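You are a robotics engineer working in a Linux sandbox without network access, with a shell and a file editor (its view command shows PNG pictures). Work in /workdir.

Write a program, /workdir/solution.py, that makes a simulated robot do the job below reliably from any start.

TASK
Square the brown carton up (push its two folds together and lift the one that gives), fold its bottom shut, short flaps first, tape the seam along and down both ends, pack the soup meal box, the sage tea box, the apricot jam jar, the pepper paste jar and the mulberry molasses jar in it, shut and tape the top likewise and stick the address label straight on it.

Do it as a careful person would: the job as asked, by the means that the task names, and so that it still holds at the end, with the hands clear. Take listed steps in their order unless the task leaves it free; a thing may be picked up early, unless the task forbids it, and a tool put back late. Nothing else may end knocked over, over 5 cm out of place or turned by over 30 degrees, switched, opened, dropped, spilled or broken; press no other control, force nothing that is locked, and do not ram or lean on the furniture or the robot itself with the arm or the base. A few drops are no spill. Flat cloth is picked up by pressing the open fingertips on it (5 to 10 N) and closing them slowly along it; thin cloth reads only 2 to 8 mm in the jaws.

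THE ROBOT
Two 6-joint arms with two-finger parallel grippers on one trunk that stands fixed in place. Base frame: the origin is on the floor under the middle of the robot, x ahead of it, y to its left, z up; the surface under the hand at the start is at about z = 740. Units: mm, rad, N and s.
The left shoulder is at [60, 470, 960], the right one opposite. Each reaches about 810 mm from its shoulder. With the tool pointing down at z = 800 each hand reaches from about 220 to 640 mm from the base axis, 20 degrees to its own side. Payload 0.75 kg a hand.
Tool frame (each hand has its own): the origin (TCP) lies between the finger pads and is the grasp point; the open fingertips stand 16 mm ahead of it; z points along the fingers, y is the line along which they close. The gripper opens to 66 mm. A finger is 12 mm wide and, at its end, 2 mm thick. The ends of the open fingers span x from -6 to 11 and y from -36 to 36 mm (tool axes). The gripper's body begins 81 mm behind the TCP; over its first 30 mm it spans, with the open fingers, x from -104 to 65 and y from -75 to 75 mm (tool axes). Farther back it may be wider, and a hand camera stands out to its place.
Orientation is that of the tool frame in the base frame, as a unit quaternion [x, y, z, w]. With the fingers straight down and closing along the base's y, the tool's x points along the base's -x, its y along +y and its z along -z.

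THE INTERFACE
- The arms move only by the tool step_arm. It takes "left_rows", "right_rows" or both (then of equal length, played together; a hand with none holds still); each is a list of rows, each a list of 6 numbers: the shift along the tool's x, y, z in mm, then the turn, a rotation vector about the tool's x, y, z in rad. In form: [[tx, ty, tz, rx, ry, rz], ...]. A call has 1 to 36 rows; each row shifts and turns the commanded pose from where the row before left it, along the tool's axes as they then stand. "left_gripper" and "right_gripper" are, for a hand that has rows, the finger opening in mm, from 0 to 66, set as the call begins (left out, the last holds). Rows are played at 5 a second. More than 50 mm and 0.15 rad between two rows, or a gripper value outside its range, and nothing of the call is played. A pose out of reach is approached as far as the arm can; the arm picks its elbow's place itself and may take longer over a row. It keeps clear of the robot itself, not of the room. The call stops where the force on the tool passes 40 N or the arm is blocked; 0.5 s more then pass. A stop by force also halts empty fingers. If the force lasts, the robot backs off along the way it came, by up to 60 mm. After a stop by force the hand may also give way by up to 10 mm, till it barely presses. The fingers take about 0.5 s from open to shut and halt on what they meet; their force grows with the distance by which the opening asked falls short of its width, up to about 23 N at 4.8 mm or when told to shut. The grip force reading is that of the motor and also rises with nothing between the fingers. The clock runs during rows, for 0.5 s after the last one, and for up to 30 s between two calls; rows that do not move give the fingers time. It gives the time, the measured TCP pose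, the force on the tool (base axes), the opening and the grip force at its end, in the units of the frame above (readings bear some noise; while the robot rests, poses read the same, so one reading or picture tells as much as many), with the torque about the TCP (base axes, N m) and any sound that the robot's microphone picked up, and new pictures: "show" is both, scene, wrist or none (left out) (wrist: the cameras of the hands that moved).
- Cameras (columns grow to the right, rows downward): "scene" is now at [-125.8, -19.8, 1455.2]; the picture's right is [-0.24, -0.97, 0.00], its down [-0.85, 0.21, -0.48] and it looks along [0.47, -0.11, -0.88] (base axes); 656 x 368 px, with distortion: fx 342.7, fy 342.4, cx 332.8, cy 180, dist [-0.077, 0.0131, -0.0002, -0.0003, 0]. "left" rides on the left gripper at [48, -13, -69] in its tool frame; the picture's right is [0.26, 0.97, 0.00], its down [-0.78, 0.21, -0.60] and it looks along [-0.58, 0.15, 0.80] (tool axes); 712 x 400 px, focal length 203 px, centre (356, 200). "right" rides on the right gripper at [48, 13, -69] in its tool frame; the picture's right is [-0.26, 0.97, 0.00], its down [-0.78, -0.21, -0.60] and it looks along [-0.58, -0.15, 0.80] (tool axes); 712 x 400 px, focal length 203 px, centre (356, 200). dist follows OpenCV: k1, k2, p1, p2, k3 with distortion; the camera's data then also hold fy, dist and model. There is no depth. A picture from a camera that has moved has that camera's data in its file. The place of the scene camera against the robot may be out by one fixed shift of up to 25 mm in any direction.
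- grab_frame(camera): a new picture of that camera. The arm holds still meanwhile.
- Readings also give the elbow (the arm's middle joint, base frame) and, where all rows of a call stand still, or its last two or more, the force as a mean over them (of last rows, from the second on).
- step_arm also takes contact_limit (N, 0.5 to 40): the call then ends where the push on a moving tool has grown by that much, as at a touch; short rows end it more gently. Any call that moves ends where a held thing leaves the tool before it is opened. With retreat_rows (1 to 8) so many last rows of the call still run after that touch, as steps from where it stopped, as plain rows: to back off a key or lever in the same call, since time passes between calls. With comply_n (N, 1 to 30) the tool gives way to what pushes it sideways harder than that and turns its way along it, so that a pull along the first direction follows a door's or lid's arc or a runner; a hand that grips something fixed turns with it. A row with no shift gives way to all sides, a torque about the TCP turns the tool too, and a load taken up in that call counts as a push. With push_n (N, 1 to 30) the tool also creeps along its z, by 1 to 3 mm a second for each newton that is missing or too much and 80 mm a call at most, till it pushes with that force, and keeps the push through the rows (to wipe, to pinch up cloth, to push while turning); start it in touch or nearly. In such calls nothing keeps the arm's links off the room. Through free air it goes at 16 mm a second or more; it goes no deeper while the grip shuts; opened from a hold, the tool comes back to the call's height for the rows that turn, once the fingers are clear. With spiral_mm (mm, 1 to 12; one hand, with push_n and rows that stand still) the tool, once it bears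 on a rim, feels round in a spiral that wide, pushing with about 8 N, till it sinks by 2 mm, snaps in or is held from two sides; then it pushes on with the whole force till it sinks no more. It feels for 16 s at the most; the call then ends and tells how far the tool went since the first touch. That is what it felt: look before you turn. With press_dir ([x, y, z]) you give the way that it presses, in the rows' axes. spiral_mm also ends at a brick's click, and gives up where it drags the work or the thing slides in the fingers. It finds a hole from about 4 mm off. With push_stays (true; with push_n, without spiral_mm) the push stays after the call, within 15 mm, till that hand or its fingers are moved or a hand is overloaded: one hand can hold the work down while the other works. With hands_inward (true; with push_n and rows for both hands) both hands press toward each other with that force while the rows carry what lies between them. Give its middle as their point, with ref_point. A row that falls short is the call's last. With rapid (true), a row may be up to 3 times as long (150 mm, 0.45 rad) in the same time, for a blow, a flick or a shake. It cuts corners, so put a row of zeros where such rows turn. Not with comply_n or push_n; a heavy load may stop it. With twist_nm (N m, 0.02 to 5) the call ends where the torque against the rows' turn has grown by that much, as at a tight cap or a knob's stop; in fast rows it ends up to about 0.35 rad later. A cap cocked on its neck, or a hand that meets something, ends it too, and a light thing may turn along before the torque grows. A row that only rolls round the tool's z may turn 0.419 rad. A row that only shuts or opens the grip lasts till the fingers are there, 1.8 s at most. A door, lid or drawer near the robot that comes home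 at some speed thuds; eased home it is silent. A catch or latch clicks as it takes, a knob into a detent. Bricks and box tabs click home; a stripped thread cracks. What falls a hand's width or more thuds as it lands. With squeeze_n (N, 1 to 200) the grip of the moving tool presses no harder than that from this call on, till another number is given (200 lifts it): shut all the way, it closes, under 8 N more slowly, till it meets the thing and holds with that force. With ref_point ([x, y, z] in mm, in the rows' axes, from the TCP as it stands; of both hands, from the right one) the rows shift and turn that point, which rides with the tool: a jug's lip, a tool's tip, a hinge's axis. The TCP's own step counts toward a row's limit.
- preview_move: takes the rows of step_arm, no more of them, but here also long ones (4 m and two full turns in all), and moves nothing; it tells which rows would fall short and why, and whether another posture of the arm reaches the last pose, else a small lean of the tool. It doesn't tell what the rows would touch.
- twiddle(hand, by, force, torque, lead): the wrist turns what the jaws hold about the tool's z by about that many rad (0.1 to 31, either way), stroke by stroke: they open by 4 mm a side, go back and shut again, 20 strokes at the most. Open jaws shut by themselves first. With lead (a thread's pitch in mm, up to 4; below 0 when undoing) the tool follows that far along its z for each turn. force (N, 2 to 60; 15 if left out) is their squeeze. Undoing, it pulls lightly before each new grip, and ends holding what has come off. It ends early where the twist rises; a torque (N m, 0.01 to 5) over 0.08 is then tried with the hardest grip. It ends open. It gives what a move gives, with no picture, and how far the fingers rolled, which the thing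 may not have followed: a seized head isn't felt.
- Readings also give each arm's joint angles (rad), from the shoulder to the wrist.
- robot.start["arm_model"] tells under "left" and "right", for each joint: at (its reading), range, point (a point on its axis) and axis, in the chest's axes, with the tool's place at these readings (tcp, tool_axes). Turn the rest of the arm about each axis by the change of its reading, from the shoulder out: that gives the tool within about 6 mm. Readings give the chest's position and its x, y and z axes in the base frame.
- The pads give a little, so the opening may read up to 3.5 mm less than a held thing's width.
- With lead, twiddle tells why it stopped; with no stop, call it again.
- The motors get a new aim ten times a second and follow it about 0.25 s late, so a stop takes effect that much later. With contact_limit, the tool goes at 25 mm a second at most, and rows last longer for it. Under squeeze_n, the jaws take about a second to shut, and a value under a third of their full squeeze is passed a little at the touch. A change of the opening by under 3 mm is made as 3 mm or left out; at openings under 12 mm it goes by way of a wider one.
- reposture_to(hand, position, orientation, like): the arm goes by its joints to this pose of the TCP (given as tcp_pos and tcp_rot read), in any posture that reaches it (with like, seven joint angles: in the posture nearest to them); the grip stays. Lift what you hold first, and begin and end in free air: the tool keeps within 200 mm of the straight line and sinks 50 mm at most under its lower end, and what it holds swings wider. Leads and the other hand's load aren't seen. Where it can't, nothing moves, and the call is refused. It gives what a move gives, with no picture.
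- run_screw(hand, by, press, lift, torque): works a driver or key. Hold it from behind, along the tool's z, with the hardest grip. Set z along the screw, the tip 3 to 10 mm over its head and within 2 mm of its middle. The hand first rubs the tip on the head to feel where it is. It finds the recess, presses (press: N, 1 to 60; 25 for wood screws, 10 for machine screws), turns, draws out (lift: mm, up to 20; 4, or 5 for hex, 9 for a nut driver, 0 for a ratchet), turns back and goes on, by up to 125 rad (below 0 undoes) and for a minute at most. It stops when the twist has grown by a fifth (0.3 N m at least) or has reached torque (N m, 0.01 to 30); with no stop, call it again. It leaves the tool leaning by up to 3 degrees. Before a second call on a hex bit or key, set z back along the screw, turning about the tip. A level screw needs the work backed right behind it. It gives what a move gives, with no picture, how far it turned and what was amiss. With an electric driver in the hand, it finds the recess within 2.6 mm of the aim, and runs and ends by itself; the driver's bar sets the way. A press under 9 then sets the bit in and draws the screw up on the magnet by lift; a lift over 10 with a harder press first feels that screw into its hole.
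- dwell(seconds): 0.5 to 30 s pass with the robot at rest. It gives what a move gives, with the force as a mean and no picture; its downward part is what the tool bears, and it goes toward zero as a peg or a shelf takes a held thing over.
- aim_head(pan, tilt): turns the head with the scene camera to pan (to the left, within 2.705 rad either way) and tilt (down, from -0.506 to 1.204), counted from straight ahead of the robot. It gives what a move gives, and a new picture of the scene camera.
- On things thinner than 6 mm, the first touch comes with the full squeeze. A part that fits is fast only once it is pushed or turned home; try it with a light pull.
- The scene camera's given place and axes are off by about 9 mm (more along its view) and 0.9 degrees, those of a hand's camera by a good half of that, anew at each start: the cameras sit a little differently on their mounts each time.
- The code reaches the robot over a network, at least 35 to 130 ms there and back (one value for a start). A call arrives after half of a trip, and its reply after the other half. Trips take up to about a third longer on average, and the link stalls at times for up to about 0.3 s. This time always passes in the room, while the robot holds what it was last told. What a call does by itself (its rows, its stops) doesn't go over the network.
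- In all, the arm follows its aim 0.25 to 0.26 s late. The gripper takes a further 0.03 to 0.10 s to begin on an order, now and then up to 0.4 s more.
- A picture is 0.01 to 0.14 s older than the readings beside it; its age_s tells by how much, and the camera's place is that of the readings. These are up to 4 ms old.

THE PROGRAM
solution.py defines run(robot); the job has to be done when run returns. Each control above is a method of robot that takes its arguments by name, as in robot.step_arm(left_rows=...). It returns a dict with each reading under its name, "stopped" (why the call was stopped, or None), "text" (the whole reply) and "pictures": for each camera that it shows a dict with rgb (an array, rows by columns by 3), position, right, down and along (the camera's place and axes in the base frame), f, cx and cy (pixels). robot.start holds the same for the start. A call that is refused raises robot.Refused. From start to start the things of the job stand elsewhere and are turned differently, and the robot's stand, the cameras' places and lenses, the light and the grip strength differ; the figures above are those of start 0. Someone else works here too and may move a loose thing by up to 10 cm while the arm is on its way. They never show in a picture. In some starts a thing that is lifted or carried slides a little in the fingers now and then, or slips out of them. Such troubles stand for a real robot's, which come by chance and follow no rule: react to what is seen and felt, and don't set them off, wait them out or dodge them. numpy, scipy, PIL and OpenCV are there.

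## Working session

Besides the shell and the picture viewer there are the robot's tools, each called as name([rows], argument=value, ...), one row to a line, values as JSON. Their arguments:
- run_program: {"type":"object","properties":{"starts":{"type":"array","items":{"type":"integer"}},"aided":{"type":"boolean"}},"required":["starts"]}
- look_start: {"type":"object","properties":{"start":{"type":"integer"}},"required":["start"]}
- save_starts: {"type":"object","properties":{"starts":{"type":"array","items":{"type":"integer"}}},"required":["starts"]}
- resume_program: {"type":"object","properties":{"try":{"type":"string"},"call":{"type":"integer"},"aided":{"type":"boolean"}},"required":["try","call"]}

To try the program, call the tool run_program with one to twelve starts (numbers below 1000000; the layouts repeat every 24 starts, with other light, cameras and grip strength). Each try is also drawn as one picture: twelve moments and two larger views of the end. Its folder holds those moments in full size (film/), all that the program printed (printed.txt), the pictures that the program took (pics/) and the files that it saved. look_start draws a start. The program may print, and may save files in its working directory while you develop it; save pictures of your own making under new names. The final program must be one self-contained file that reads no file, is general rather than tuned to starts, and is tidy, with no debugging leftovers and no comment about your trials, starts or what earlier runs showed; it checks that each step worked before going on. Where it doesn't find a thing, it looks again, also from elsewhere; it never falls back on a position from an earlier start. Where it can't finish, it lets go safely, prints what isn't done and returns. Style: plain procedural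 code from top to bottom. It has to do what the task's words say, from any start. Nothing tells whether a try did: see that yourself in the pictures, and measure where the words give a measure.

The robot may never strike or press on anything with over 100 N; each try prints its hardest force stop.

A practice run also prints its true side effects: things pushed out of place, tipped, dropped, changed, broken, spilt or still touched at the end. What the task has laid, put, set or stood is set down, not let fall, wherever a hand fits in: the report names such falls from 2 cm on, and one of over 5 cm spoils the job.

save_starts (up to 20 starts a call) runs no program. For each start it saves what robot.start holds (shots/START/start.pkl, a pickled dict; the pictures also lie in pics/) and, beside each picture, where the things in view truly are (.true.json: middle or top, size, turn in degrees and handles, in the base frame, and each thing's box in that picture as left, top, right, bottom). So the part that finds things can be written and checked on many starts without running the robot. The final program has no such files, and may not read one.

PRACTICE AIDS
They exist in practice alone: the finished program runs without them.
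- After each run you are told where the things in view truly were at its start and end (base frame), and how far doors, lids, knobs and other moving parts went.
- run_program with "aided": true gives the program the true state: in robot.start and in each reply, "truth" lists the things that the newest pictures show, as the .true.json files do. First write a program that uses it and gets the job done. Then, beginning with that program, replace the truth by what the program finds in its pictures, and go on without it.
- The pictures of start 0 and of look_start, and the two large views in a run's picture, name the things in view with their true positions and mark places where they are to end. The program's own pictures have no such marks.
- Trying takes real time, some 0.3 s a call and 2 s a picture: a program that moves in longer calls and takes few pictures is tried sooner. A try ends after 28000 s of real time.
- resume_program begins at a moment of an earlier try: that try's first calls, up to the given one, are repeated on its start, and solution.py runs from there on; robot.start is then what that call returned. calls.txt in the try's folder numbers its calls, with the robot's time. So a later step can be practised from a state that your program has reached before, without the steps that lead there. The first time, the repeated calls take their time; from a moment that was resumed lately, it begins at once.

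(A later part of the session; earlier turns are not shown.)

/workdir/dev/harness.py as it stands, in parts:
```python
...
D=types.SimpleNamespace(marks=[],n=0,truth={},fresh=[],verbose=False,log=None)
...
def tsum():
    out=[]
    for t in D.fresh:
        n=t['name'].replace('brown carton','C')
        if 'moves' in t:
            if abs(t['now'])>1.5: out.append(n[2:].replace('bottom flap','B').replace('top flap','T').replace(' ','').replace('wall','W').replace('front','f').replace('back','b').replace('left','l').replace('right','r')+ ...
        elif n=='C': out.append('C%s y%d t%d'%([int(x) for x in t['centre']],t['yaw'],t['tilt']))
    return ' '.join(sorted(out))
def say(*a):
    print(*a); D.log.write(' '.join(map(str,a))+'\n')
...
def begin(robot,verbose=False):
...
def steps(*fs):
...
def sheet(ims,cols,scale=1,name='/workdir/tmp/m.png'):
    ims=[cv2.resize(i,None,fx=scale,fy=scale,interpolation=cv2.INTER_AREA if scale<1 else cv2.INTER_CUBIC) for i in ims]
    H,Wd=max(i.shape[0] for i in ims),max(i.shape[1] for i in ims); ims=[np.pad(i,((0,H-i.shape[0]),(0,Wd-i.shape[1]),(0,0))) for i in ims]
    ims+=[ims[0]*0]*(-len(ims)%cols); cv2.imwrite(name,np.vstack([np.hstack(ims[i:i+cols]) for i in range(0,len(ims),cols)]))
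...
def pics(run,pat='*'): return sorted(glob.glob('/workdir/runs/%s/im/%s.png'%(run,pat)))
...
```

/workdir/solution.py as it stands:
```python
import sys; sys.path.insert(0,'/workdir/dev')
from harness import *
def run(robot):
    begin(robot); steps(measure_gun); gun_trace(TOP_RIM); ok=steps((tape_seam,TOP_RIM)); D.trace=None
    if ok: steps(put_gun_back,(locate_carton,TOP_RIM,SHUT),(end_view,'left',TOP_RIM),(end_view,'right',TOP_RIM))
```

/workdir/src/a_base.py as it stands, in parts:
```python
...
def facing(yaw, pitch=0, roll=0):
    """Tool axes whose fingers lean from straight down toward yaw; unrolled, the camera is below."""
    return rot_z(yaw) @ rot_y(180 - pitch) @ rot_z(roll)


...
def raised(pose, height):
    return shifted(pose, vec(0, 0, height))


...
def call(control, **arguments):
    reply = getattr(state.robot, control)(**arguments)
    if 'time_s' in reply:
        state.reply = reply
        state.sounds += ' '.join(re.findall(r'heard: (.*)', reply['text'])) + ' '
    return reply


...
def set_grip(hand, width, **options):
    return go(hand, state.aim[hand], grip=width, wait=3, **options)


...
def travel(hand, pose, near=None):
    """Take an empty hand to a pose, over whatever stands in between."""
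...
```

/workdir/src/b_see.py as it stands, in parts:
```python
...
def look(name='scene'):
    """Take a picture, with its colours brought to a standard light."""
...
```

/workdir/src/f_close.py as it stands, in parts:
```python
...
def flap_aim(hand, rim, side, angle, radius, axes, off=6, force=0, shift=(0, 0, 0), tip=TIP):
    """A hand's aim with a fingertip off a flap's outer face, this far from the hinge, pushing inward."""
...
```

```bash
cd /workdir; for r in 094 095 096 097 098 099; do echo "== $r"; grep -v "^import\|^from" runs/${r}_start0/solution.py | tail -n +2 | cut -c1-200 | head -12; grep -h " u-1[23]" runs/${r}_start0/log.txt runs/${r}_start0/printed.txt | sort -u | cut -c1-80 | head -8; done 2>/dev/null | head -90
```

```text
== 094
    go('right',(vec(380,-480,1200),facing(0,16))); measure_gun()
def run(robot):
    begin(robot); steps(probe); gun_trace(BOTTOM_RIM); steps((tape_seam,BOTTOM_RIM)); look()
#273 w23.0  u-124 z-45 x-6 lean12 give-6 pitch16 cerr [-0.2 -0.4  0.8] bB44 fB90
#275 w23.0  u-124 z-20 x-7 lean12 give-6 pitch16 cerr [-0.2 -0.4  0.8] bB44 fB90
#277 w23.0  u-124 z0 x-7 lean12 give-7 pitch16 cerr [-0.2 -0.4  0.8] bB44 fB90
#279 w21.6  u-134 z80 x18 lean26 give0 pitch16 cerr [-0.2 -0.4  0.8] bB44 fB90
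== 095
    begin(robot); steps(put_gun_back,(locate_carton,BOTTOM_RIM,SHUT),(end_view,'left',BOTTOM_RIM),(end_view,'right',BOTTOM_RIM)); print(terr())
== 096
    go('right',(vec(380,-480,1200),facing(0,16))); measure_gun()
def run(robot):
    begin(robot); steps(probe); gun_trace(BOTTOM_RIM); steps((tape_seam,BOTTOM_RIM)); D.trace=None
    steps(put_gun_back,(locate_carton,BOTTOM_RIM,SHUT),(end_view,'left',BOTTOM_RIM),(end_view,'right',BOTTOM_RIM))
#273 T0.94 L26  u-125 z-41 x-7 lean5 give-7 pitch16 C[279, -180, 866] y-91
== 097
    rim=BOTTOM_RIM; hold=state.aim['left']
    def lead(*st): move({'right':gun_aim(rim,*st),'left':hold},step=6,turn=.04)
    for f in (5.5,6.5,7.5,8.5): lead(-125,-40,5,0,6,(f,0))
    lead(-125,-20,8,0,6,(8.5,0)); lead(-125,-4,9,0,6,(8.5,0))
def run(robot):
    begin(robot); gun_trace(BOTTOM_RIM); steps(probe)
#275 T0.80 L25  u-123 z-41 x-7 lean5 give-6 pitch16 C[279, -180, 866] y-91
#277 T1.33 L25  u-125 z-41 x-6 lean5 give-6 pitch15 C[280, -180, 866] y-91
#279 T1.98 L25  u-124 z-36 x-5 lean5 give-6 pitch15 C[280, -180, 866] y-91
#281 T2.12 L26  u-124 z-39 x-4 lean5 give-7 pitch15 C[280, -181, 866] y-91
#283 T1.63 L26  u-123 z-22 x-4 lean8 give-7 pitch15 C[280, -181, 866] y-91
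#285 T1.66 L25  u-126 z-7 x-4 lean10 give-7 pitch16 C[280, -181, 866] y-91
== 098
    rim=BOTTOM_RIM; hold=state.aim['left']
    def lead(tw,*st):
        p,R=gun_aim(rim,*st); c=placed(vec(0,125,rim-40),*state.carton)
        move({'right':(c+rot_z(tw)@(p-c),rot_z(tw)@R),'left':hold},step=6,turn=.04)
    for tw in (0,3,6,-3,-6): 
        lead(tw,-125,-40,8,0,6,(6,0)); m.look('right')
def run(robot):
    begin(robot); gun_trace(BOTTOM_RIM); steps(probe)
#275 T0.99 L25  u-126 z-40 x-7 lean8 give-7 pitch15 C[279, -180, 866] y-91
#279 T0.83 L25  u-124 z-41 x-4 lean8 give-6 pitch15 C[280, -180, 866] y-91
#283 T0.92 L25  u-126 z-40 x-5 lean8 give-6 pitch16 C[280, -181, 866] y-91
#287 T1.37 L26  u-125 z-39 x-3 lean8 give-6 pitch16 C[280, -181, 866] y-91
#291 T1.48 L25  u-126 z-39 x-4 lean8 give-6 pitch15 C[280, -181, 866] y-91
== 099
    rim=BOTTOM_RIM; hold=state.aim['left']
    def lead(name,*sts,step=6,left=hold):
        move({'right':[gun_aim(rim,*st) for st in sts],'left':[left]*len(sts)},step=step,turn=.04)
        h=[l for l in state.reply['text'].split('\n') if l.startswith('heard')]
        if h: say(name,h,state.reply.get('right_ft_torque')); look(); raise Trouble('heard')
    def trial(name,z,lean,x,f=6,**k):
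        lead(name+' off',(-142,z,lean+3,x),**k); lead(name,(-125,z,lean,x,6,(f,0)),**k)
    trial('again',-40,8,0)
    trial('deeper',-50,8,0)
    trial('high',-15,10,0)
    trial('lean16',-15,16,0)
    trial('x+8',-40,8,8)
```

```bash
cd /workdir; cat runs/099_start0/printed.txt | cut -c1-150 | tail -8; cat > solution.py <<'EOF'
import sys; sys.path.insert(0,'/workdir/dev')
from harness import *
def probe():
    rim=TOP_RIM
    def aim(a,r=48,off=6,f=0,y=0): return flap_aim('right',rim,FAR,a,r,facing(130,48),off,f,(0,y,0))
    def rest(tag):
        go('right',[aim(70),aim(50),aim(35,55,20)],step=12); look(); say(tag,[t['now'] for t in D.fresh if 'front top' in t['name']],tsum()[:22])
    def down(): go('right',[aim(45,55),aim(60,52,6,3),aim(75,48,6,4),aim(92,48,6,6)],step=9)
    travel('right',raised(aim(35,55,30),40)); set_grip('right',0); rest('start')
    down(); rest('again')
    for k in range(2): down(); call('dwell',seconds=30); rest('dwell')
    down(); go('right',aim(92,48,6,16)); rest('hard')
    down(); go('right',[aim(92,30,6,6),aim(92,8,6,6),aim(92,8,6,15)],step=6); go('right',aim(92,8,25)); go('right',aim(60,30,25)); rest('crease')
    down(); go('right',[aim(92,30,6,6),aim(92,8,6,6),aim(92,8,6,10),aim(92,8,6,10,-70),aim(92,8,6,10,50)],step=8); go('right',aim(92,8,25)); go('right',aim(60,30,25)); rest('rub')
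    call('dwell',seconds=30); rest('waited'); call('dwell',seconds=30); rest('waited')
def run(robot):
    begin(robot); steps(probe)
EOF
```

```text
probe 293
```

resume_program(try="107_start0", call=550, aided=true)

```text
start 0: the program ran to its end; ended at 1270 s after 37 calls; force stops 0; side effects: none; picture: runs/109_start0/film.png
truly, at the start (base frame, mm): brown carton middle [395.0, -225.0, 742.0], turned -90.0 degrees; soup meal box middle [424.0, 32.0, 754.0], turned -46.0 degrees; brown carton inside top [350.0, -225.0, 818.0], turned -90.0 degrees; sage tea box middle [385.0, 181.0, 753.0], turned 118.0 degrees; apricot jam jar middle [268.0, 204.0, 770.0], turned 156.0 degrees; pepper paste jar middle [531.0, 94.0, 770.0], turned 77.0 degrees; mulberry molasses jar middle [290.0, 120.0, 770.0], turned -90.0 degrees; address label middle [520.0, -15.0, 815.0], turned -90.0 degrees; brown carton left bottom flap middle [310.0, -190.0, 748.0], turned to 0.0 degrees (shut 90.0, open 0.0); brown carton left wall middle [395.0, -190.0, 748.0], turned to 2.0 degrees (shut 90.0, open 0.0); brown carton front bottom flap middle [306.0, -225.0, 742.0], turned to 0.0 degrees (shut 90.0, open 0.0); brown carton left top flap middle [480.0, -190.0, 748.0], turned to 0.0 degrees (shut 90.0, open 0.0); brown carton front top flap middle [484.0, -225.0, 742.0], turned to 0.0 degrees (shut 90.0, open 0.0); label feeder middle [546.0, -15.0, 777.0], turned -90.0 degrees; brown carton back bottom flap middle [306.0, -375.0, 751.0], turned to 0.0 degrees (shut 90.0, open 0.0); brown carton back wall middle [395.0, -375.0, 751.0], turned to 178.0 degrees (shut 90.0, open 0.0)
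truly, at the end (base frame, mm): brown carton middle [411.0, -192.0, 792.0], turned -93.0 degrees; pepper paste jar middle [379.0, -172.0, 776.0], turned 166.0 degrees; address label middle [520.0, -15.0, 815.0], turned -90.0 degrees; brown carton front top flap middle [384.0, -191.0, 870.0], turned to 44.3 degrees (shut 90.0, open 0.0); brown carton left top flap middle [338.0, -115.0, 841.0], turned to 86.7 degrees (shut 90.0, open 0.0); brown carton right top flap middle [331.0, -262.0, 841.0], turned to 86.8 degrees (shut 90.0, open 0.0); brown carton back top flap middle [285.0, -187.0, 870.0], turned to 45.6 degrees (shut 90.0, open 0.0); brown carton left wall middle [339.0, -77.0, 792.0], turned to 89.6 degrees (shut 90.0, open 0.0); brown carton back wall middle [257.0, -185.0, 792.0], turned to 90.4 degrees (shut 90.0, open 0.0); label feeder middle [546.0, -15.0, 777.0], turned -90.0 degrees; leaflet middle [769.0, -300.0, 873.0], turned -90.0 degrees; red tape gun middle [414.0, -604.0, 769.0], turned 10.0 degrees
truly, parts that move: brown carton left bottom flap turns from 90 (shut) to 0 (open) degrees: 0 at the start, 0 to 89.7 on the way, 89.7 at the end; brown carton left wall turns from 90 (shut) to 0 (open) degrees: 2 at the start, 2 to 89.6 on the way, 89.6 at the end; brown carton front bottom flap turns from 90 (shut) to 0 (open) degrees: 0 at the start, 0 to 90.1 on the way, 90 at the end; brown carton left top flap turns from 90 (shut) to 0 (open) degrees: 0 at the start, -59.6 to 106.4 on the way, 86.7 at the end; brown carton front top flap turns from 90 (shut) to 0 (open) degrees: 0 at the start, -65.5 to 90.3 on the way, 44.3 at the end; brown carton back bottom flap turns from 90 (shut) to 0 (open) degrees: 0 at the start, 0 to 0 on the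 way, 0 at the end; brown carton back wall turns from 90 (shut) to 0 (open) degrees: 178 at the start, 90.4 to 178 on the way, 90.4 at the end; brown carton right top flap turns from 90 (shut) to 0 (open) degrees: -62.4 at the start, -62.4 to 106.8 on the way, 86.8 at the end
start [44.3] C[432, -180, 792] y-87
again [44.3] C[432, -180, 792] y-87
dwell [44.3] C[432, -180, 792] y-87
dwell [44.3] C[432, -180, 792] y-87
hard [44.3] C[432, -180, 792] y-87
crease [44.3] C[425, -184, 792] y-90
rub [44.3] C[411, -192, 792] y-93
waited [44.3] C[411, -192, 792] y-93
waited [44.3] C[411, -192, 792] y-93
probe 587
```

```bash
cd /workdir; grep -v "^import\|^from" runs/100_start0/solution.py | cut -c1-220; cut -c1-120 runs/100_start0/printed.txt | head -14; grep -h "#24[0-9] .*look" runs/091_start0/log.txt | cut -c1-140; sed -n '10,30p' runs/099_start0/solution.py | cut -c1-200
```

```text
def probe():
    go('right',(vec(380,-480,1200),facing(0,16))); measure_gun()
def again():
    for k in range(2):
        locate_carton(BOTTOM_RIM,vec(45,88,45,88)); fold_long_flaps(BOTTOM_RIM,vec(45,88,45,88),92); park('left','right'); look(); say(tsum())
def run(robot):
    begin(robot); steps(again,take_gun,probe); gun_trace(BOTTOM_RIM); ok=steps((tape_seam,BOTTOM_RIM)); D.trace=None
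    if ok: steps(put_gun_back,(locate_carton,BOTTOM_RIM,SHUT),(end_view,'left',BOTTOM_RIM),(end_view,'right',BOTTOM_RIM))
C[276, -178, 866] y-90 t90 bB52 fB52 rB88 rW88
C[278, -179, 866] y-91 t90 bB52 fB52 rB87 rW89
again 281 | take_gun 292 | probe 295
#304 T-0.10 L25  u-138 z-45 x-5 lean13 give1 pitch17 C[282, -183, 866] y-91
#306 T1.62 L28 heard: rip u-125 z-42 x-10 lean12 give-6 pitch19 C[282, -183, 866] y-91
#308 T1.44 L28 heard: rip u-124 z-24 x-10 lean12 give-6 pitch19 C[282, -183, 866] y-91
#310 T1.29 L28 heard: rip u-125 z-11 x-12 lean12 give-6 pitch19 C[282, -183, 866] y-91
#312 T-0.20 L21  u-129 z74 x16 lean25 give-0 pitch18 C[282, -183, 866] y-91
#314 T-0.42 L20  u-106 z73 x12 lean25 give0 pitch19 C[282, -183, 866] y-91
#316 T0.02 L20  u-110 z19 x-2 lean27 give-0 pitch18 C[282, -183, 866] y-91
#318 T0.67 L21 heard: rip u-118 z9 x-11 lean28 give-5 pitch17 C[282, -183, 866] y-91
#320 T0.82 L23 heard: rip u-67 z15 x-4 lean26 give-6 pitch17 C[282, -183, 866] y-91
#322 T0.72 L23 heard: rip, rip u-0 z16 x-5 lean27 give-7 pitch17 C[282, -183, 866] y-91
#324 T1.10 L22 heard: rip, rip, rip, rip, rip u106 z15 x-3 lean45 give-6 pitch17 C[282, -183, 866] y-91
#241 fold_long_flaps.look C[271, -178, 866] y-90 t90 bB31 bW92 fB73 fT4 lB89 lW88 rB88
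#243 fold_long_flaps.look C[275, -178, 866] y-90 t90 bB90 bT3 bW92 fB90 lB90 lW88 rB90
#248 views_from_elsewhere.look C[277, -177, 866] y-90 t90 bB44 fB45 rB87
        lead(name+' off',(-142,z,lean+3,x),**k); lead(name,(-125,z,lean,x,6,(f,0)),**k)
    trial('again',-40,8,0)
    trial('deeper',-50,8,0)
    trial('high',-15,10,0)
    trial('lean16',-15,16,0)
    trial('x+8',-40,8,8)
    trial('x+16',-40,8,16)
    trial('x-6',-40,8,-6)
    trial('light hold',-40,8,0,4.5,left=holding_aim(rim,90,6,(-3,-10)))
    lead('down',(-125,-20,8,0,6,(6,0)),(-125,-55,8,0,6,(6,0)))
    lead('low',(-125,-65,2,0,6,(6,0)))
    trial('fast',-40,8,0,step=30)
def run(robot):
    begin(robot); steps(probe)
```

```bash
cd /workdir; python3 - <<'EOF'
import sys; sys.path.insert(0,'/workdir/dev')
from harness import *
F=pics('108*','*'); a=cv2.imread(F[-1])[80:230,280:460]; b=cv2.imread(F[-2])[80:230,270:450]
g=lambda i:np.uint8(np.clip((i-np.percentile(i[15:90,50:130],2,axis=(0,1)))*4,0,255))
sheet([g(a),g(b)],2,3); print('ok')
EOF
grep -A1 "^#59[0-6] " runs/108_start0/log.txt | grep -v look | cut -c1-150
```

```text
ok
#590 tape_seam.lead_gun l[ 344 -156  861] F[-2  7 17] w40 r[ 367 -484  986] F[ 1 -7 -1] w23 heard: rip
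      lag [ 3 -8 -3] [  6 -16  53]
#591 T-1.85 L17 heard: rip u127 z-16 x-9 lean55 give6 pitch19 C[434, -182, 792] y-87
#592 tape_seam.lead_gun l[ 342 -158  861] F[ 0  2 16] w40 r[ 365 -484  967] F[ 2 -8 -1] w23
      lag [  3 -11  -1] [  6 -17  52]
#593 T-1.58 L16  u127 z-33 x-7 lean55 give6 pitch18 C[434, -182, 792] y-87
#594 tape_seam.lead_gun l[ 342 -158  861] F[-1  4 16] w40 r[ 366 -484  944] F[ 2 -9 -1] w23 heard: rip, snap, rip
      lag [  4 -11  -1] [  6 -16  52]
#595 T-1.59 L16 heard: rip, snap, rip u127 z-56 x-7 lean55 give6 pitch19 C[434, -182, 792] y-87
#596 tape_seam.lead_gun l[ 342 -158  860] F[ 2 -8 18] w40 r[ 361 -460  965] F[ 4 -9 -6] w23
      lag [  0 -10  -3] [  5 -17  52]
```

```bash
cd /workdir; wc -l src/*.py dev/*.py; cat solution.py; ls runs | tail -5
```

```text
   390 src/a_base.py
   220 src/b_see.py
   192 src/c_survey.py
    57 src/d_carton.py
   151 src/d_goods.py
   137 src/e_erect.py
   128 src/f_close.py
   141 src/g_tape.py
    57 src/h_pack.py
    18 src/z_run.py
    45 dev/dry.py
    56 dev/edge.py
   150 dev/harness.py
   140 dev/job.py
    47 dev/kin.py
    25 dev/lay.py
   169 dev/mot.py
    21 dev/survey0.py
    33 dev/vis.py
  2177 total
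import sys; sys.path.insert(0,'/workdir/dev')
from harness import *
def probe():
    rim=TOP_RIM
    def aim(a,r=48,off=6,f=0,y=0): return flap_aim('right',rim,FAR,a,r,facing(130,48),off,f,(0,y,0))
    def rest(tag):
        go('right',[aim(70),aim(50),aim(35,55,20)],step=12); look(); say(tag,[t['now'] for t in D.fresh if 'front top' in t['name']],tsum()[:22])
    def down(): go('right',[aim(45,55),aim(60,52,6,3),aim(75,48,6,4),aim(92,48,6,6)],step=9)
    travel('right',raised(aim(35,55,30),40)); set_grip('right',0); rest('start')
    down(); rest('again')
    for k in range(2): down(); call('dwell',seconds=30); rest('dwell')
    down(); go('right',aim(92,48,6,16)); rest('hard')
    down(); go('right',[aim(92,30,6,6),aim(92,8,6,6),aim(92,8,6,15)],step=6); go('right',aim(92,8,25)); go('right',aim(60,30,25)); rest('crease')
    down(); go('right',[aim(92,30,6,6),aim(92,8,6,6),aim(92,8,6,10),aim(92,8,6,10,-70),aim(92,8,6,10,50)],step=8); go('right',aim(92,8,25)); go('right',aim(60,30,25)); rest('rub')
    call('dwell',seconds=30); rest('waited'); call('dwell',seconds=30); rest('waited')
def run(robot):
    begin(robot); steps(probe)
105_start0
106_start0
107_start0
108_start0
109_start0
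```

```bash
cd /workdir; cat src/a_base.py
```

```text
"""Square up a flat carton, tape its bottom, pack it, tape its top and label it.

Units are mm and N; angles are in degrees, except for joints and rows. A pose is a pair of
position and rotation matrix in the base frame. The joint readings are calibrated against the
cameras first, and all poses in this file are true poses.
"""
import itertools
import re
from types import SimpleNamespace

import cv2
import numpy as np
from scipy.spatial.transform import Rotation

SIDE = {'left': 1, 'right': -1}
TABLE = 740

UPPER_ARM, FOREARM, HAND, CRANK = 305.9, 300.0, 199.7, 0.1974
JOINT_RANGE = np.array([[-3.054, 3.054], [-1.815, 1.222], [0.035, 3.106],
                        [-3.054, 3.054], [-1.832, 2.199], [-3.054, 3.054]])
STIFFNESS = np.array([85, 230, 190, 45, 120, 20.0])  # N m per rad
# How far the joints sag for each metre of the wrist's and the tool's lever, and how far they trail unloaded (rad).
WRIST_SAG = np.array([0, 0.0354, 0.0246, 0, 0, 0])
TOOL_SAG = np.array([0, 0.0106, 0.0026, 0.044, 0.033, 0])
PLAY = np.array([0.005, 0.0032, 0.0055, 0.0031, 0.0021, 0.0069])
TIP = 0, 0, 16
NO_LOAD = 0, (0, 0, 0)  # a weight, and where it hangs in the tool

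state = SimpleNamespace()


class Trouble(Exception):
    """A step did not work."""


# ---------------------------------------------------------------- geometry

def vec(*values):
    return np.array(values, float)


def unit(v):
    return v / np.linalg.norm(v, axis=-1, keepdims=True)


def sin(angle):
    return np.sin(np.radians(angle))


def cos(angle):
    return np.cos(np.radians(angle))


def heading(v):
    return np.degrees(np.arctan2(v[1], v[0]))


def wrap(angle, period=360):
    return (angle + period / 2) % period - period / 2


def rot_x(angle):
    c, s = cos(angle), sin(angle)
    return np.array([[1, 0, 0], [0, c, -s], [0, s, c]])


def rot_y(angle):
    c, s = cos(angle), sin(angle)
    return np.array([[c, 0, s], [0, 1, 0], [-s, 0, c]])


def rot_z(angle):
    c, s = cos(angle), sin(angle)
    return np.array([[c, -s, 0], [s, c, 0], [0, 0, 1]])


def turn_of(matrix):
    return Rotation.from_matrix(matrix).as_rotvec()


def matrix_of(turn):
    return Rotation.from_rotvec(turn).as_matrix()


def facing(yaw, pitch=0, roll=0):
    """Tool axes whose fingers lean from straight down toward yaw; unrolled, the camera is below."""
    return rot_z(yaw) @ rot_y(180 - pitch) @ rot_z(roll)


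def tip_at(point, axes, tip=TIP):
    """The pose that has the fingertips, or another place of the tool, at a point."""
    return point - axes @ tip, axes


def shifted(pose, by):
    return pose[0] + by, pose[1]


def raised(pose, height):
    return shifted(pose, vec(0, 0, height))


def backed(pose, by):
    return shifted(pose, -by * pose[1][:, 2])


def between(a, b, part):
    return a[0] + part * (b[0] - a[0]), a[1] @ matrix_of(part * turn_of(a[1].T @ b[1]))


# ---------------------------------------------------------------- the arms

def shoulder(hand):
    return vec(60, 470 * SIDE[hand], 960)


def forward(hand, joints):
    """The tool's pose at these joint angles."""
    q = np.degrees(joints + vec(0, CRANK, -CRANK, 0, 0, 0))
    mirror = -SIDE[hand]
    upper = rot_z(mirror * q[0]) @ rot_y(q[1])
    fore = upper @ rot_y(q[2])
    axes = fore @ rot_z(mirror * q[3]) @ rot_y(q[4]) @ rot_z(mirror * q[5])
    return shoulder(hand) + UPPER_ARM * upper[:, 2] + FOREARM * fore[:, 2] + HAND * axes[:, 2], axes


def inverse(hand, pose, near=None):
    """Joint angles for a pose, with the wrist's posture nearest to near; None if out of reach."""
    wrist = pose[0] - HAND * pose[1][:, 2] - shoulder(hand)
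    reach = np.linalg.norm(wrist)
    if not 60 < reach < UPPER_ARM + FOREARM - 1:
        return None
    pan = np.arctan2(wrist[1], wrist[0])
    tilt = np.arccos(wrist[2] / reach)
    tilt -= np.arccos((UPPER_ARM ** 2 + reach ** 2 - FOREARM ** 2) / (2 * UPPER_ARM * reach))
    bend = np.arccos((reach ** 2 - UPPER_ARM ** 2 - FOREARM ** 2) / (2 * UPPER_ARM * FOREARM))
    m = (rot_z(np.degrees(pan)) @ rot_y(np.degrees(tilt + bend))).T @ pose[1]
    a, b, c = np.arctan2(m[1, 2], m[0, 2]), np.arccos(np.clip(m[2, 2], -1, 1)), np.arctan2(m[2, 1], -m[2, 0])
    mirror = vec(-1, 1, 1, -1, 1, -1) if hand == 'left' else 1
    plain = vec(pan, tilt - CRANK, bend + CRANK, a, b, c) * mirror
    flipped = wrap(vec(pan, tilt - CRANK, bend + CRANK, a + np.pi, -b, c + np.pi), 2 * np.pi) * mirror
    if near is None or np.abs(plain - near).sum() < np.abs(flipped - near).sum():
        return plain
    return flipped


def joint_room(joints):
    """How far the nearest joint is from its stop."""
    if joints is None:
        return -1
    return min((joints - JOINT_RANGE[:, 0]).min(), (JOINT_RANGE[:, 1] - joints).min())


def reachable(hand, poses, near=None, room=0.1):
    """Whether the arm can follow these poses without a jump and with something to spare."""
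    for k, pose in enumerate(poses):
        joints = inverse(hand, pose, near)
        if joints is None or joint_room(joints - state.errors[hand][:6]) < room or joints[2] < 0.35 + room:
            return False
        if k and np.abs(joints - near).max() > 1:
            return False
        near = joints
    return True


def joint_readings(hand):
    return np.delete(state.reply[hand + '_joint angles'], 2)


def joints_now(hand):
    return joint_readings(hand) + state.errors[hand][:6]


def pose_now(hand):
    return forward(hand, joints_now(hand))


def pose_reading(hand):
    return vec(*state.reply[hand + '_tcp_pos']), Rotation.from_quat(state.reply[hand + '_tcp_rot']).as_matrix()


def opening(hand):
    return state.reply[hand + '_gripper_width']


def levers(hand, joints, *points):
    """How points that ride with the tool move with each joint, in m per rad."""
    def places(trial):
        position, axes = forward(hand, trial)
        return position + np.array(points) @ axes.T

    return (np.array([places(joints + 1e-5 * axis) for axis in np.eye(6)]) - places(joints)).swapaxes(0, 1) / 1e-2


def pressing(hand, pose, force, point=TIP):
    """The aim under which the soft arm, standing at pose, exerts a force at a point of the tool."""
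    joints = inverse(hand, pose, joints_now(hand))
    if joints is None:
        raise Trouble(f'a place is out of the {hand} arm\'s reach')
    return forward(hand, joints + levers(hand, joints, point)[0] @ force / STIFFNESS)


def order_for(hand, joints, senses):
    """The joint readings to ask for so that the joints, turning in these senses, get to these true angles."""
    tool, wrist, load = levers(hand, joints, (0, 0, 0), (0, 0, -HAND), state.load[hand][1])[..., 2]
    sag = -(TOOL_SAG * tool + WRIST_SAG * wrist + state.load[hand][0] * load / STIFFNESS)
    return joints - state.errors[hand][:6] + state.trim[hand] - sag + senses * (PLAY + 0.45 * np.abs(sag))


# ---------------------------------------------------------------- keeping clear

def hull(pose, width=66):
    """Points on the outside of a hand."""
    half = width / 2
    points = [(x * (6 + 24 * t), y * (half + 3 + 29 * t), 16 - 82 * t)
              for t in np.linspace(0, 1, 5) for x in (-1, 0, 1) for y in (-1, 1)]
    points += itertools.product((-22, 22), range(-75, 76, 25), (-81, -110))
    points += [(x, y, z) for x, z in ((45, -66), (68, -78), (72, -105)) for y in (-35, 0, 35)]
    points += itertools.product((-60, -104), (-15, 15), (-86, -125))
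    points += itertools.product((-40, 40), (-40, 40), (-150, -200, -240))
    return pose[0] + np.array(points) @ pose[1].T


def block(middle, yaw, half, top):
    """An upright block on the table."""
    return SimpleNamespace(middle=vec(*middle[:2], 0), yaw=yaw, half=vec(*half), top=top)


def beside(points, thing):
    """How far points lie from a block, seen from above."""
    return (np.abs((points - thing.middle) @ rot_z(thing.yaw))[..., :2] - thing.half).max(-1)


def clearance(points, but=()):
    """The least distance of these points from the known things."""
    least = np.inf
    for name, thing in state.things.items():
        if name not in but:
            least = min(least, np.maximum(beside(points, thing), points[:, 2] - thing.top).min())
    return least


# ---------------------------------------------------------------- moving

def call(control, **arguments):
    reply = getattr(state.robot, control)(**arguments)
    if 'time_s' in reply:
        state.reply = reply
        state.sounds += ' '.join(re.findall(r'heard: (.*)', reply['text'])) + ' '
    return reply


def lay_out(ways, step, turn):
    """Cut the ways of both hands into poses that lie one row apart."""
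    paths = {hand: [state.aim[hand]] for hand in ways}
    for ends in zip(*ways.values()):
        legs = [(paths[hand][-1], end) for hand, end in zip(ways, ends)]
        rows = max(max(np.linalg.norm(b[0] - a[0]) / step, np.linalg.norm(turn_of(a[1].T @ b[1])) / turn)
                   for a, b in legs)
        for hand, (a, b) in zip(ways, legs):
            paths[hand] += [between(a, b, part) for part in np.linspace(0, 1, int(rows) + 2)[1:]]
    return paths


def orders_for(hand, path):
    """For each pose of a path: the pose to ask for, and the senses in which the joints turn there."""
    joints, orders = inverse(hand, path[0], joints_now(hand)), [(state.order[hand], state.senses[hand])]
    for pose in path[1:]:
        before, joints = joints, inverse(hand, pose, joints)
        if joints is None or joint_room(joints - state.errors[hand][:6]) < 0.02:
            raise Trouble(f'a place is out of the {hand} arm\'s reach')
        senses = np.clip(orders[-1][1] + (joints - (joints if before is None else before)) / 0.002, -1, 1)
        orders.append((forward(hand, order_for(hand, joints, senses)), senses))
    return orders


def move(ways, step=30, turn=0.09, wait=0, grip=None, **options):
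    """Move hands through poses ({hand: pose or list of poses}); tells why it stopped, if it did."""
    ways = {hand: [way] if isinstance(way, tuple) else list(way) for hand, way in ways.items()}
    paths = {hand: path + path[-1:] * wait for hand, path in lay_out(ways, step, turn).items()}
    orders = {hand: orders_for(hand, path) for hand, path in paths.items()}
    for hand in ways if grip is not None else ():
        options[hand + '_gripper'] = grip[hand] if isinstance(grip, dict) else grip
    count = len(next(iter(paths.values()))) - 1
    for first in range(0, count, 36):
        last = min(first + 36, count)
        for hand in ways:
            options[hand + '_rows'] = [np.r_[a[1].T @ (b[0] - a[0]), turn_of(a[1].T @ b[1])].tolist()
                                       for (a, _), (b, _) in itertools.pairwise(orders[hand][first:last + 1])]
        leads = {hand: state.order[hand][0] - pose_reading(hand)[0] for hand in ways}
        reply = call('step_arm', **options)
        for hand in ways:
            state.aim[hand], (state.order[hand], state.senses[hand]) = paths[hand][last], orders[hand][last]
            if reply['stopped']:
                note_stop(hand, orders[hand][first:last + 1], leads[hand], reply)
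        if reply['stopped']:
            if 'left the tool' not in reply['stopped'] or any(state.load[hand][0] for hand in ways):
                return reply['stopped']
            # A flap has slipped from between empty fingers: go on with the rest of the way.
            done = min(count, first + int(re.search(r'in row (\d+)', reply['text']).group(1)) + 1)
            return move({hand: path[done:] for hand, path in paths.items()}, step * 1.01, turn * 1.01)
    return None


def note_stop(hand, orders, lead, reply):
    """Work out where the robot's command, which began a call with this lead on the tool, lies after a stop."""
    state.aim[hand], state.order[hand] = pose_now(hand), pose_reading(hand)
    row = re.search(r'in row (\d+)', reply['text'])
    if row:
        k = min(int(row.group(1)), len(orders) - 1)
        (a, _), (b, state.senses[hand]) = orders[k - 1], orders[k]
        if 'on the row\'s line' in reply['text']:
            along = b[0] - a[0]
            state.order[hand] = between(a, b, (pose_reading(hand)[0] + lead - a[0]) @ along / max(along @ along, 1e-6))


def go(hand, way, **options):
    return move({hand: way}, **options)


def nudge(hand, by, **options):
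    return go(hand, shifted(state.aim[hand], vec(*by)), **options)


def set_grip(hand, width, **options):
    return go(hand, state.aim[hand], grip=width, wait=3, **options)


def touch_down(hand, pose, force=6):
    """Lower a hand onto what lies under it at about this pose; tells how much higher that was."""
    go(hand, raised(pose, 22), step=15)
    settle(hand)
    go(hand, raised(pose, 12), step=4)
    if not go(hand, raised(pose, -25), step=3, contact_limit=force):
        raise Trouble(f'the {hand} hand found nothing to bear on')
    return pose_now(hand)[0][2] - pose[0][2]


def settle(hand, within=2):
    """In free air, work off what the arm still lags behind its aim."""
    for _ in range(3):
        if np.abs(state.aim[hand][0] - pose_now(hand)[0]).max() < within:
            break
        short = inverse(hand, state.aim[hand], joints_now(hand)) - joints_now(hand)
        state.trim[hand] = state.trim[hand] + np.clip(short, -0.02, 0.02) * (short * state.senses[hand] > 0)
        state.senses[hand] = np.where(np.abs(short) > 0.002, np.sign(short), state.senses[hand])
        go(hand, state.aim[hand], wait=1)


def swing(hand, joints, halvings=3):
    """Go to these joint angles, all joints together."""
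    state.trim[hand] = np.zeros(6)
    senses = np.sign(joints - joints_now(hand))
    order = np.clip(order_for(hand, joints, senses), *JOINT_RANGE.T)
    position, axes = forward(hand, order)
    try:
        call('reposture_to', hand=hand, position=position.tolist(), like=np.insert(order, 2, 0).tolist(),
             orientation=Rotation.from_matrix(axes).as_quat().tolist())
        state.aim[hand], state.order[hand], state.senses[hand] = forward(hand, joints), (position, axes), senses
    except state.robot.Refused:
        if not halvings:
            raise Trouble(f'the {hand} arm finds no way') from None
        swing(hand, (joints_now(hand) + joints) / 2, halvings - 1)
        swing(hand, joints, halvings - 1)


def travel(hand, pose, near=None):
    """Take an empty hand to a pose, over whatever stands in between."""
    start, end = joints_now(hand), inverse(hand, pose, near)
    if end is None or joint_room(end - state.errors[hand][:6]) < 0.01:
        raise Trouble(f'a place is out of the {hand} arm\'s reach')
    wanted = min(30, *(clearance(hull(forward(hand, joints))) - 5 for joints in (start, end)))
    routes = [[start, end]]
    for lift in (0.15, 0.3, 0.5, 0.7):
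        up = vec(0, -lift, 0, 0, 0, 0)
        routes += [[start, (start + end) / 2 + up, end], [start, start + up, end + up, end]]

    def room(route):
        return min(clearance(hull(forward(hand, a + part * (b - a))))
                   for a, b in itertools.pairwise(route) for part in np.linspace(0, 1, 16))

    route = next((route for route in routes if room(route) >= wanted), None) or max(routes, key=room)
    for joints in route[1:]:
        swing(hand, joints)


def park(*hands):
    """Take hands out of the scene camera's view of the table."""
    for hand in hands:
        travel(hand, (vec(230, 540 * SIDE[hand], 1080), facing(20 * SIDE[hand], 15)))
```

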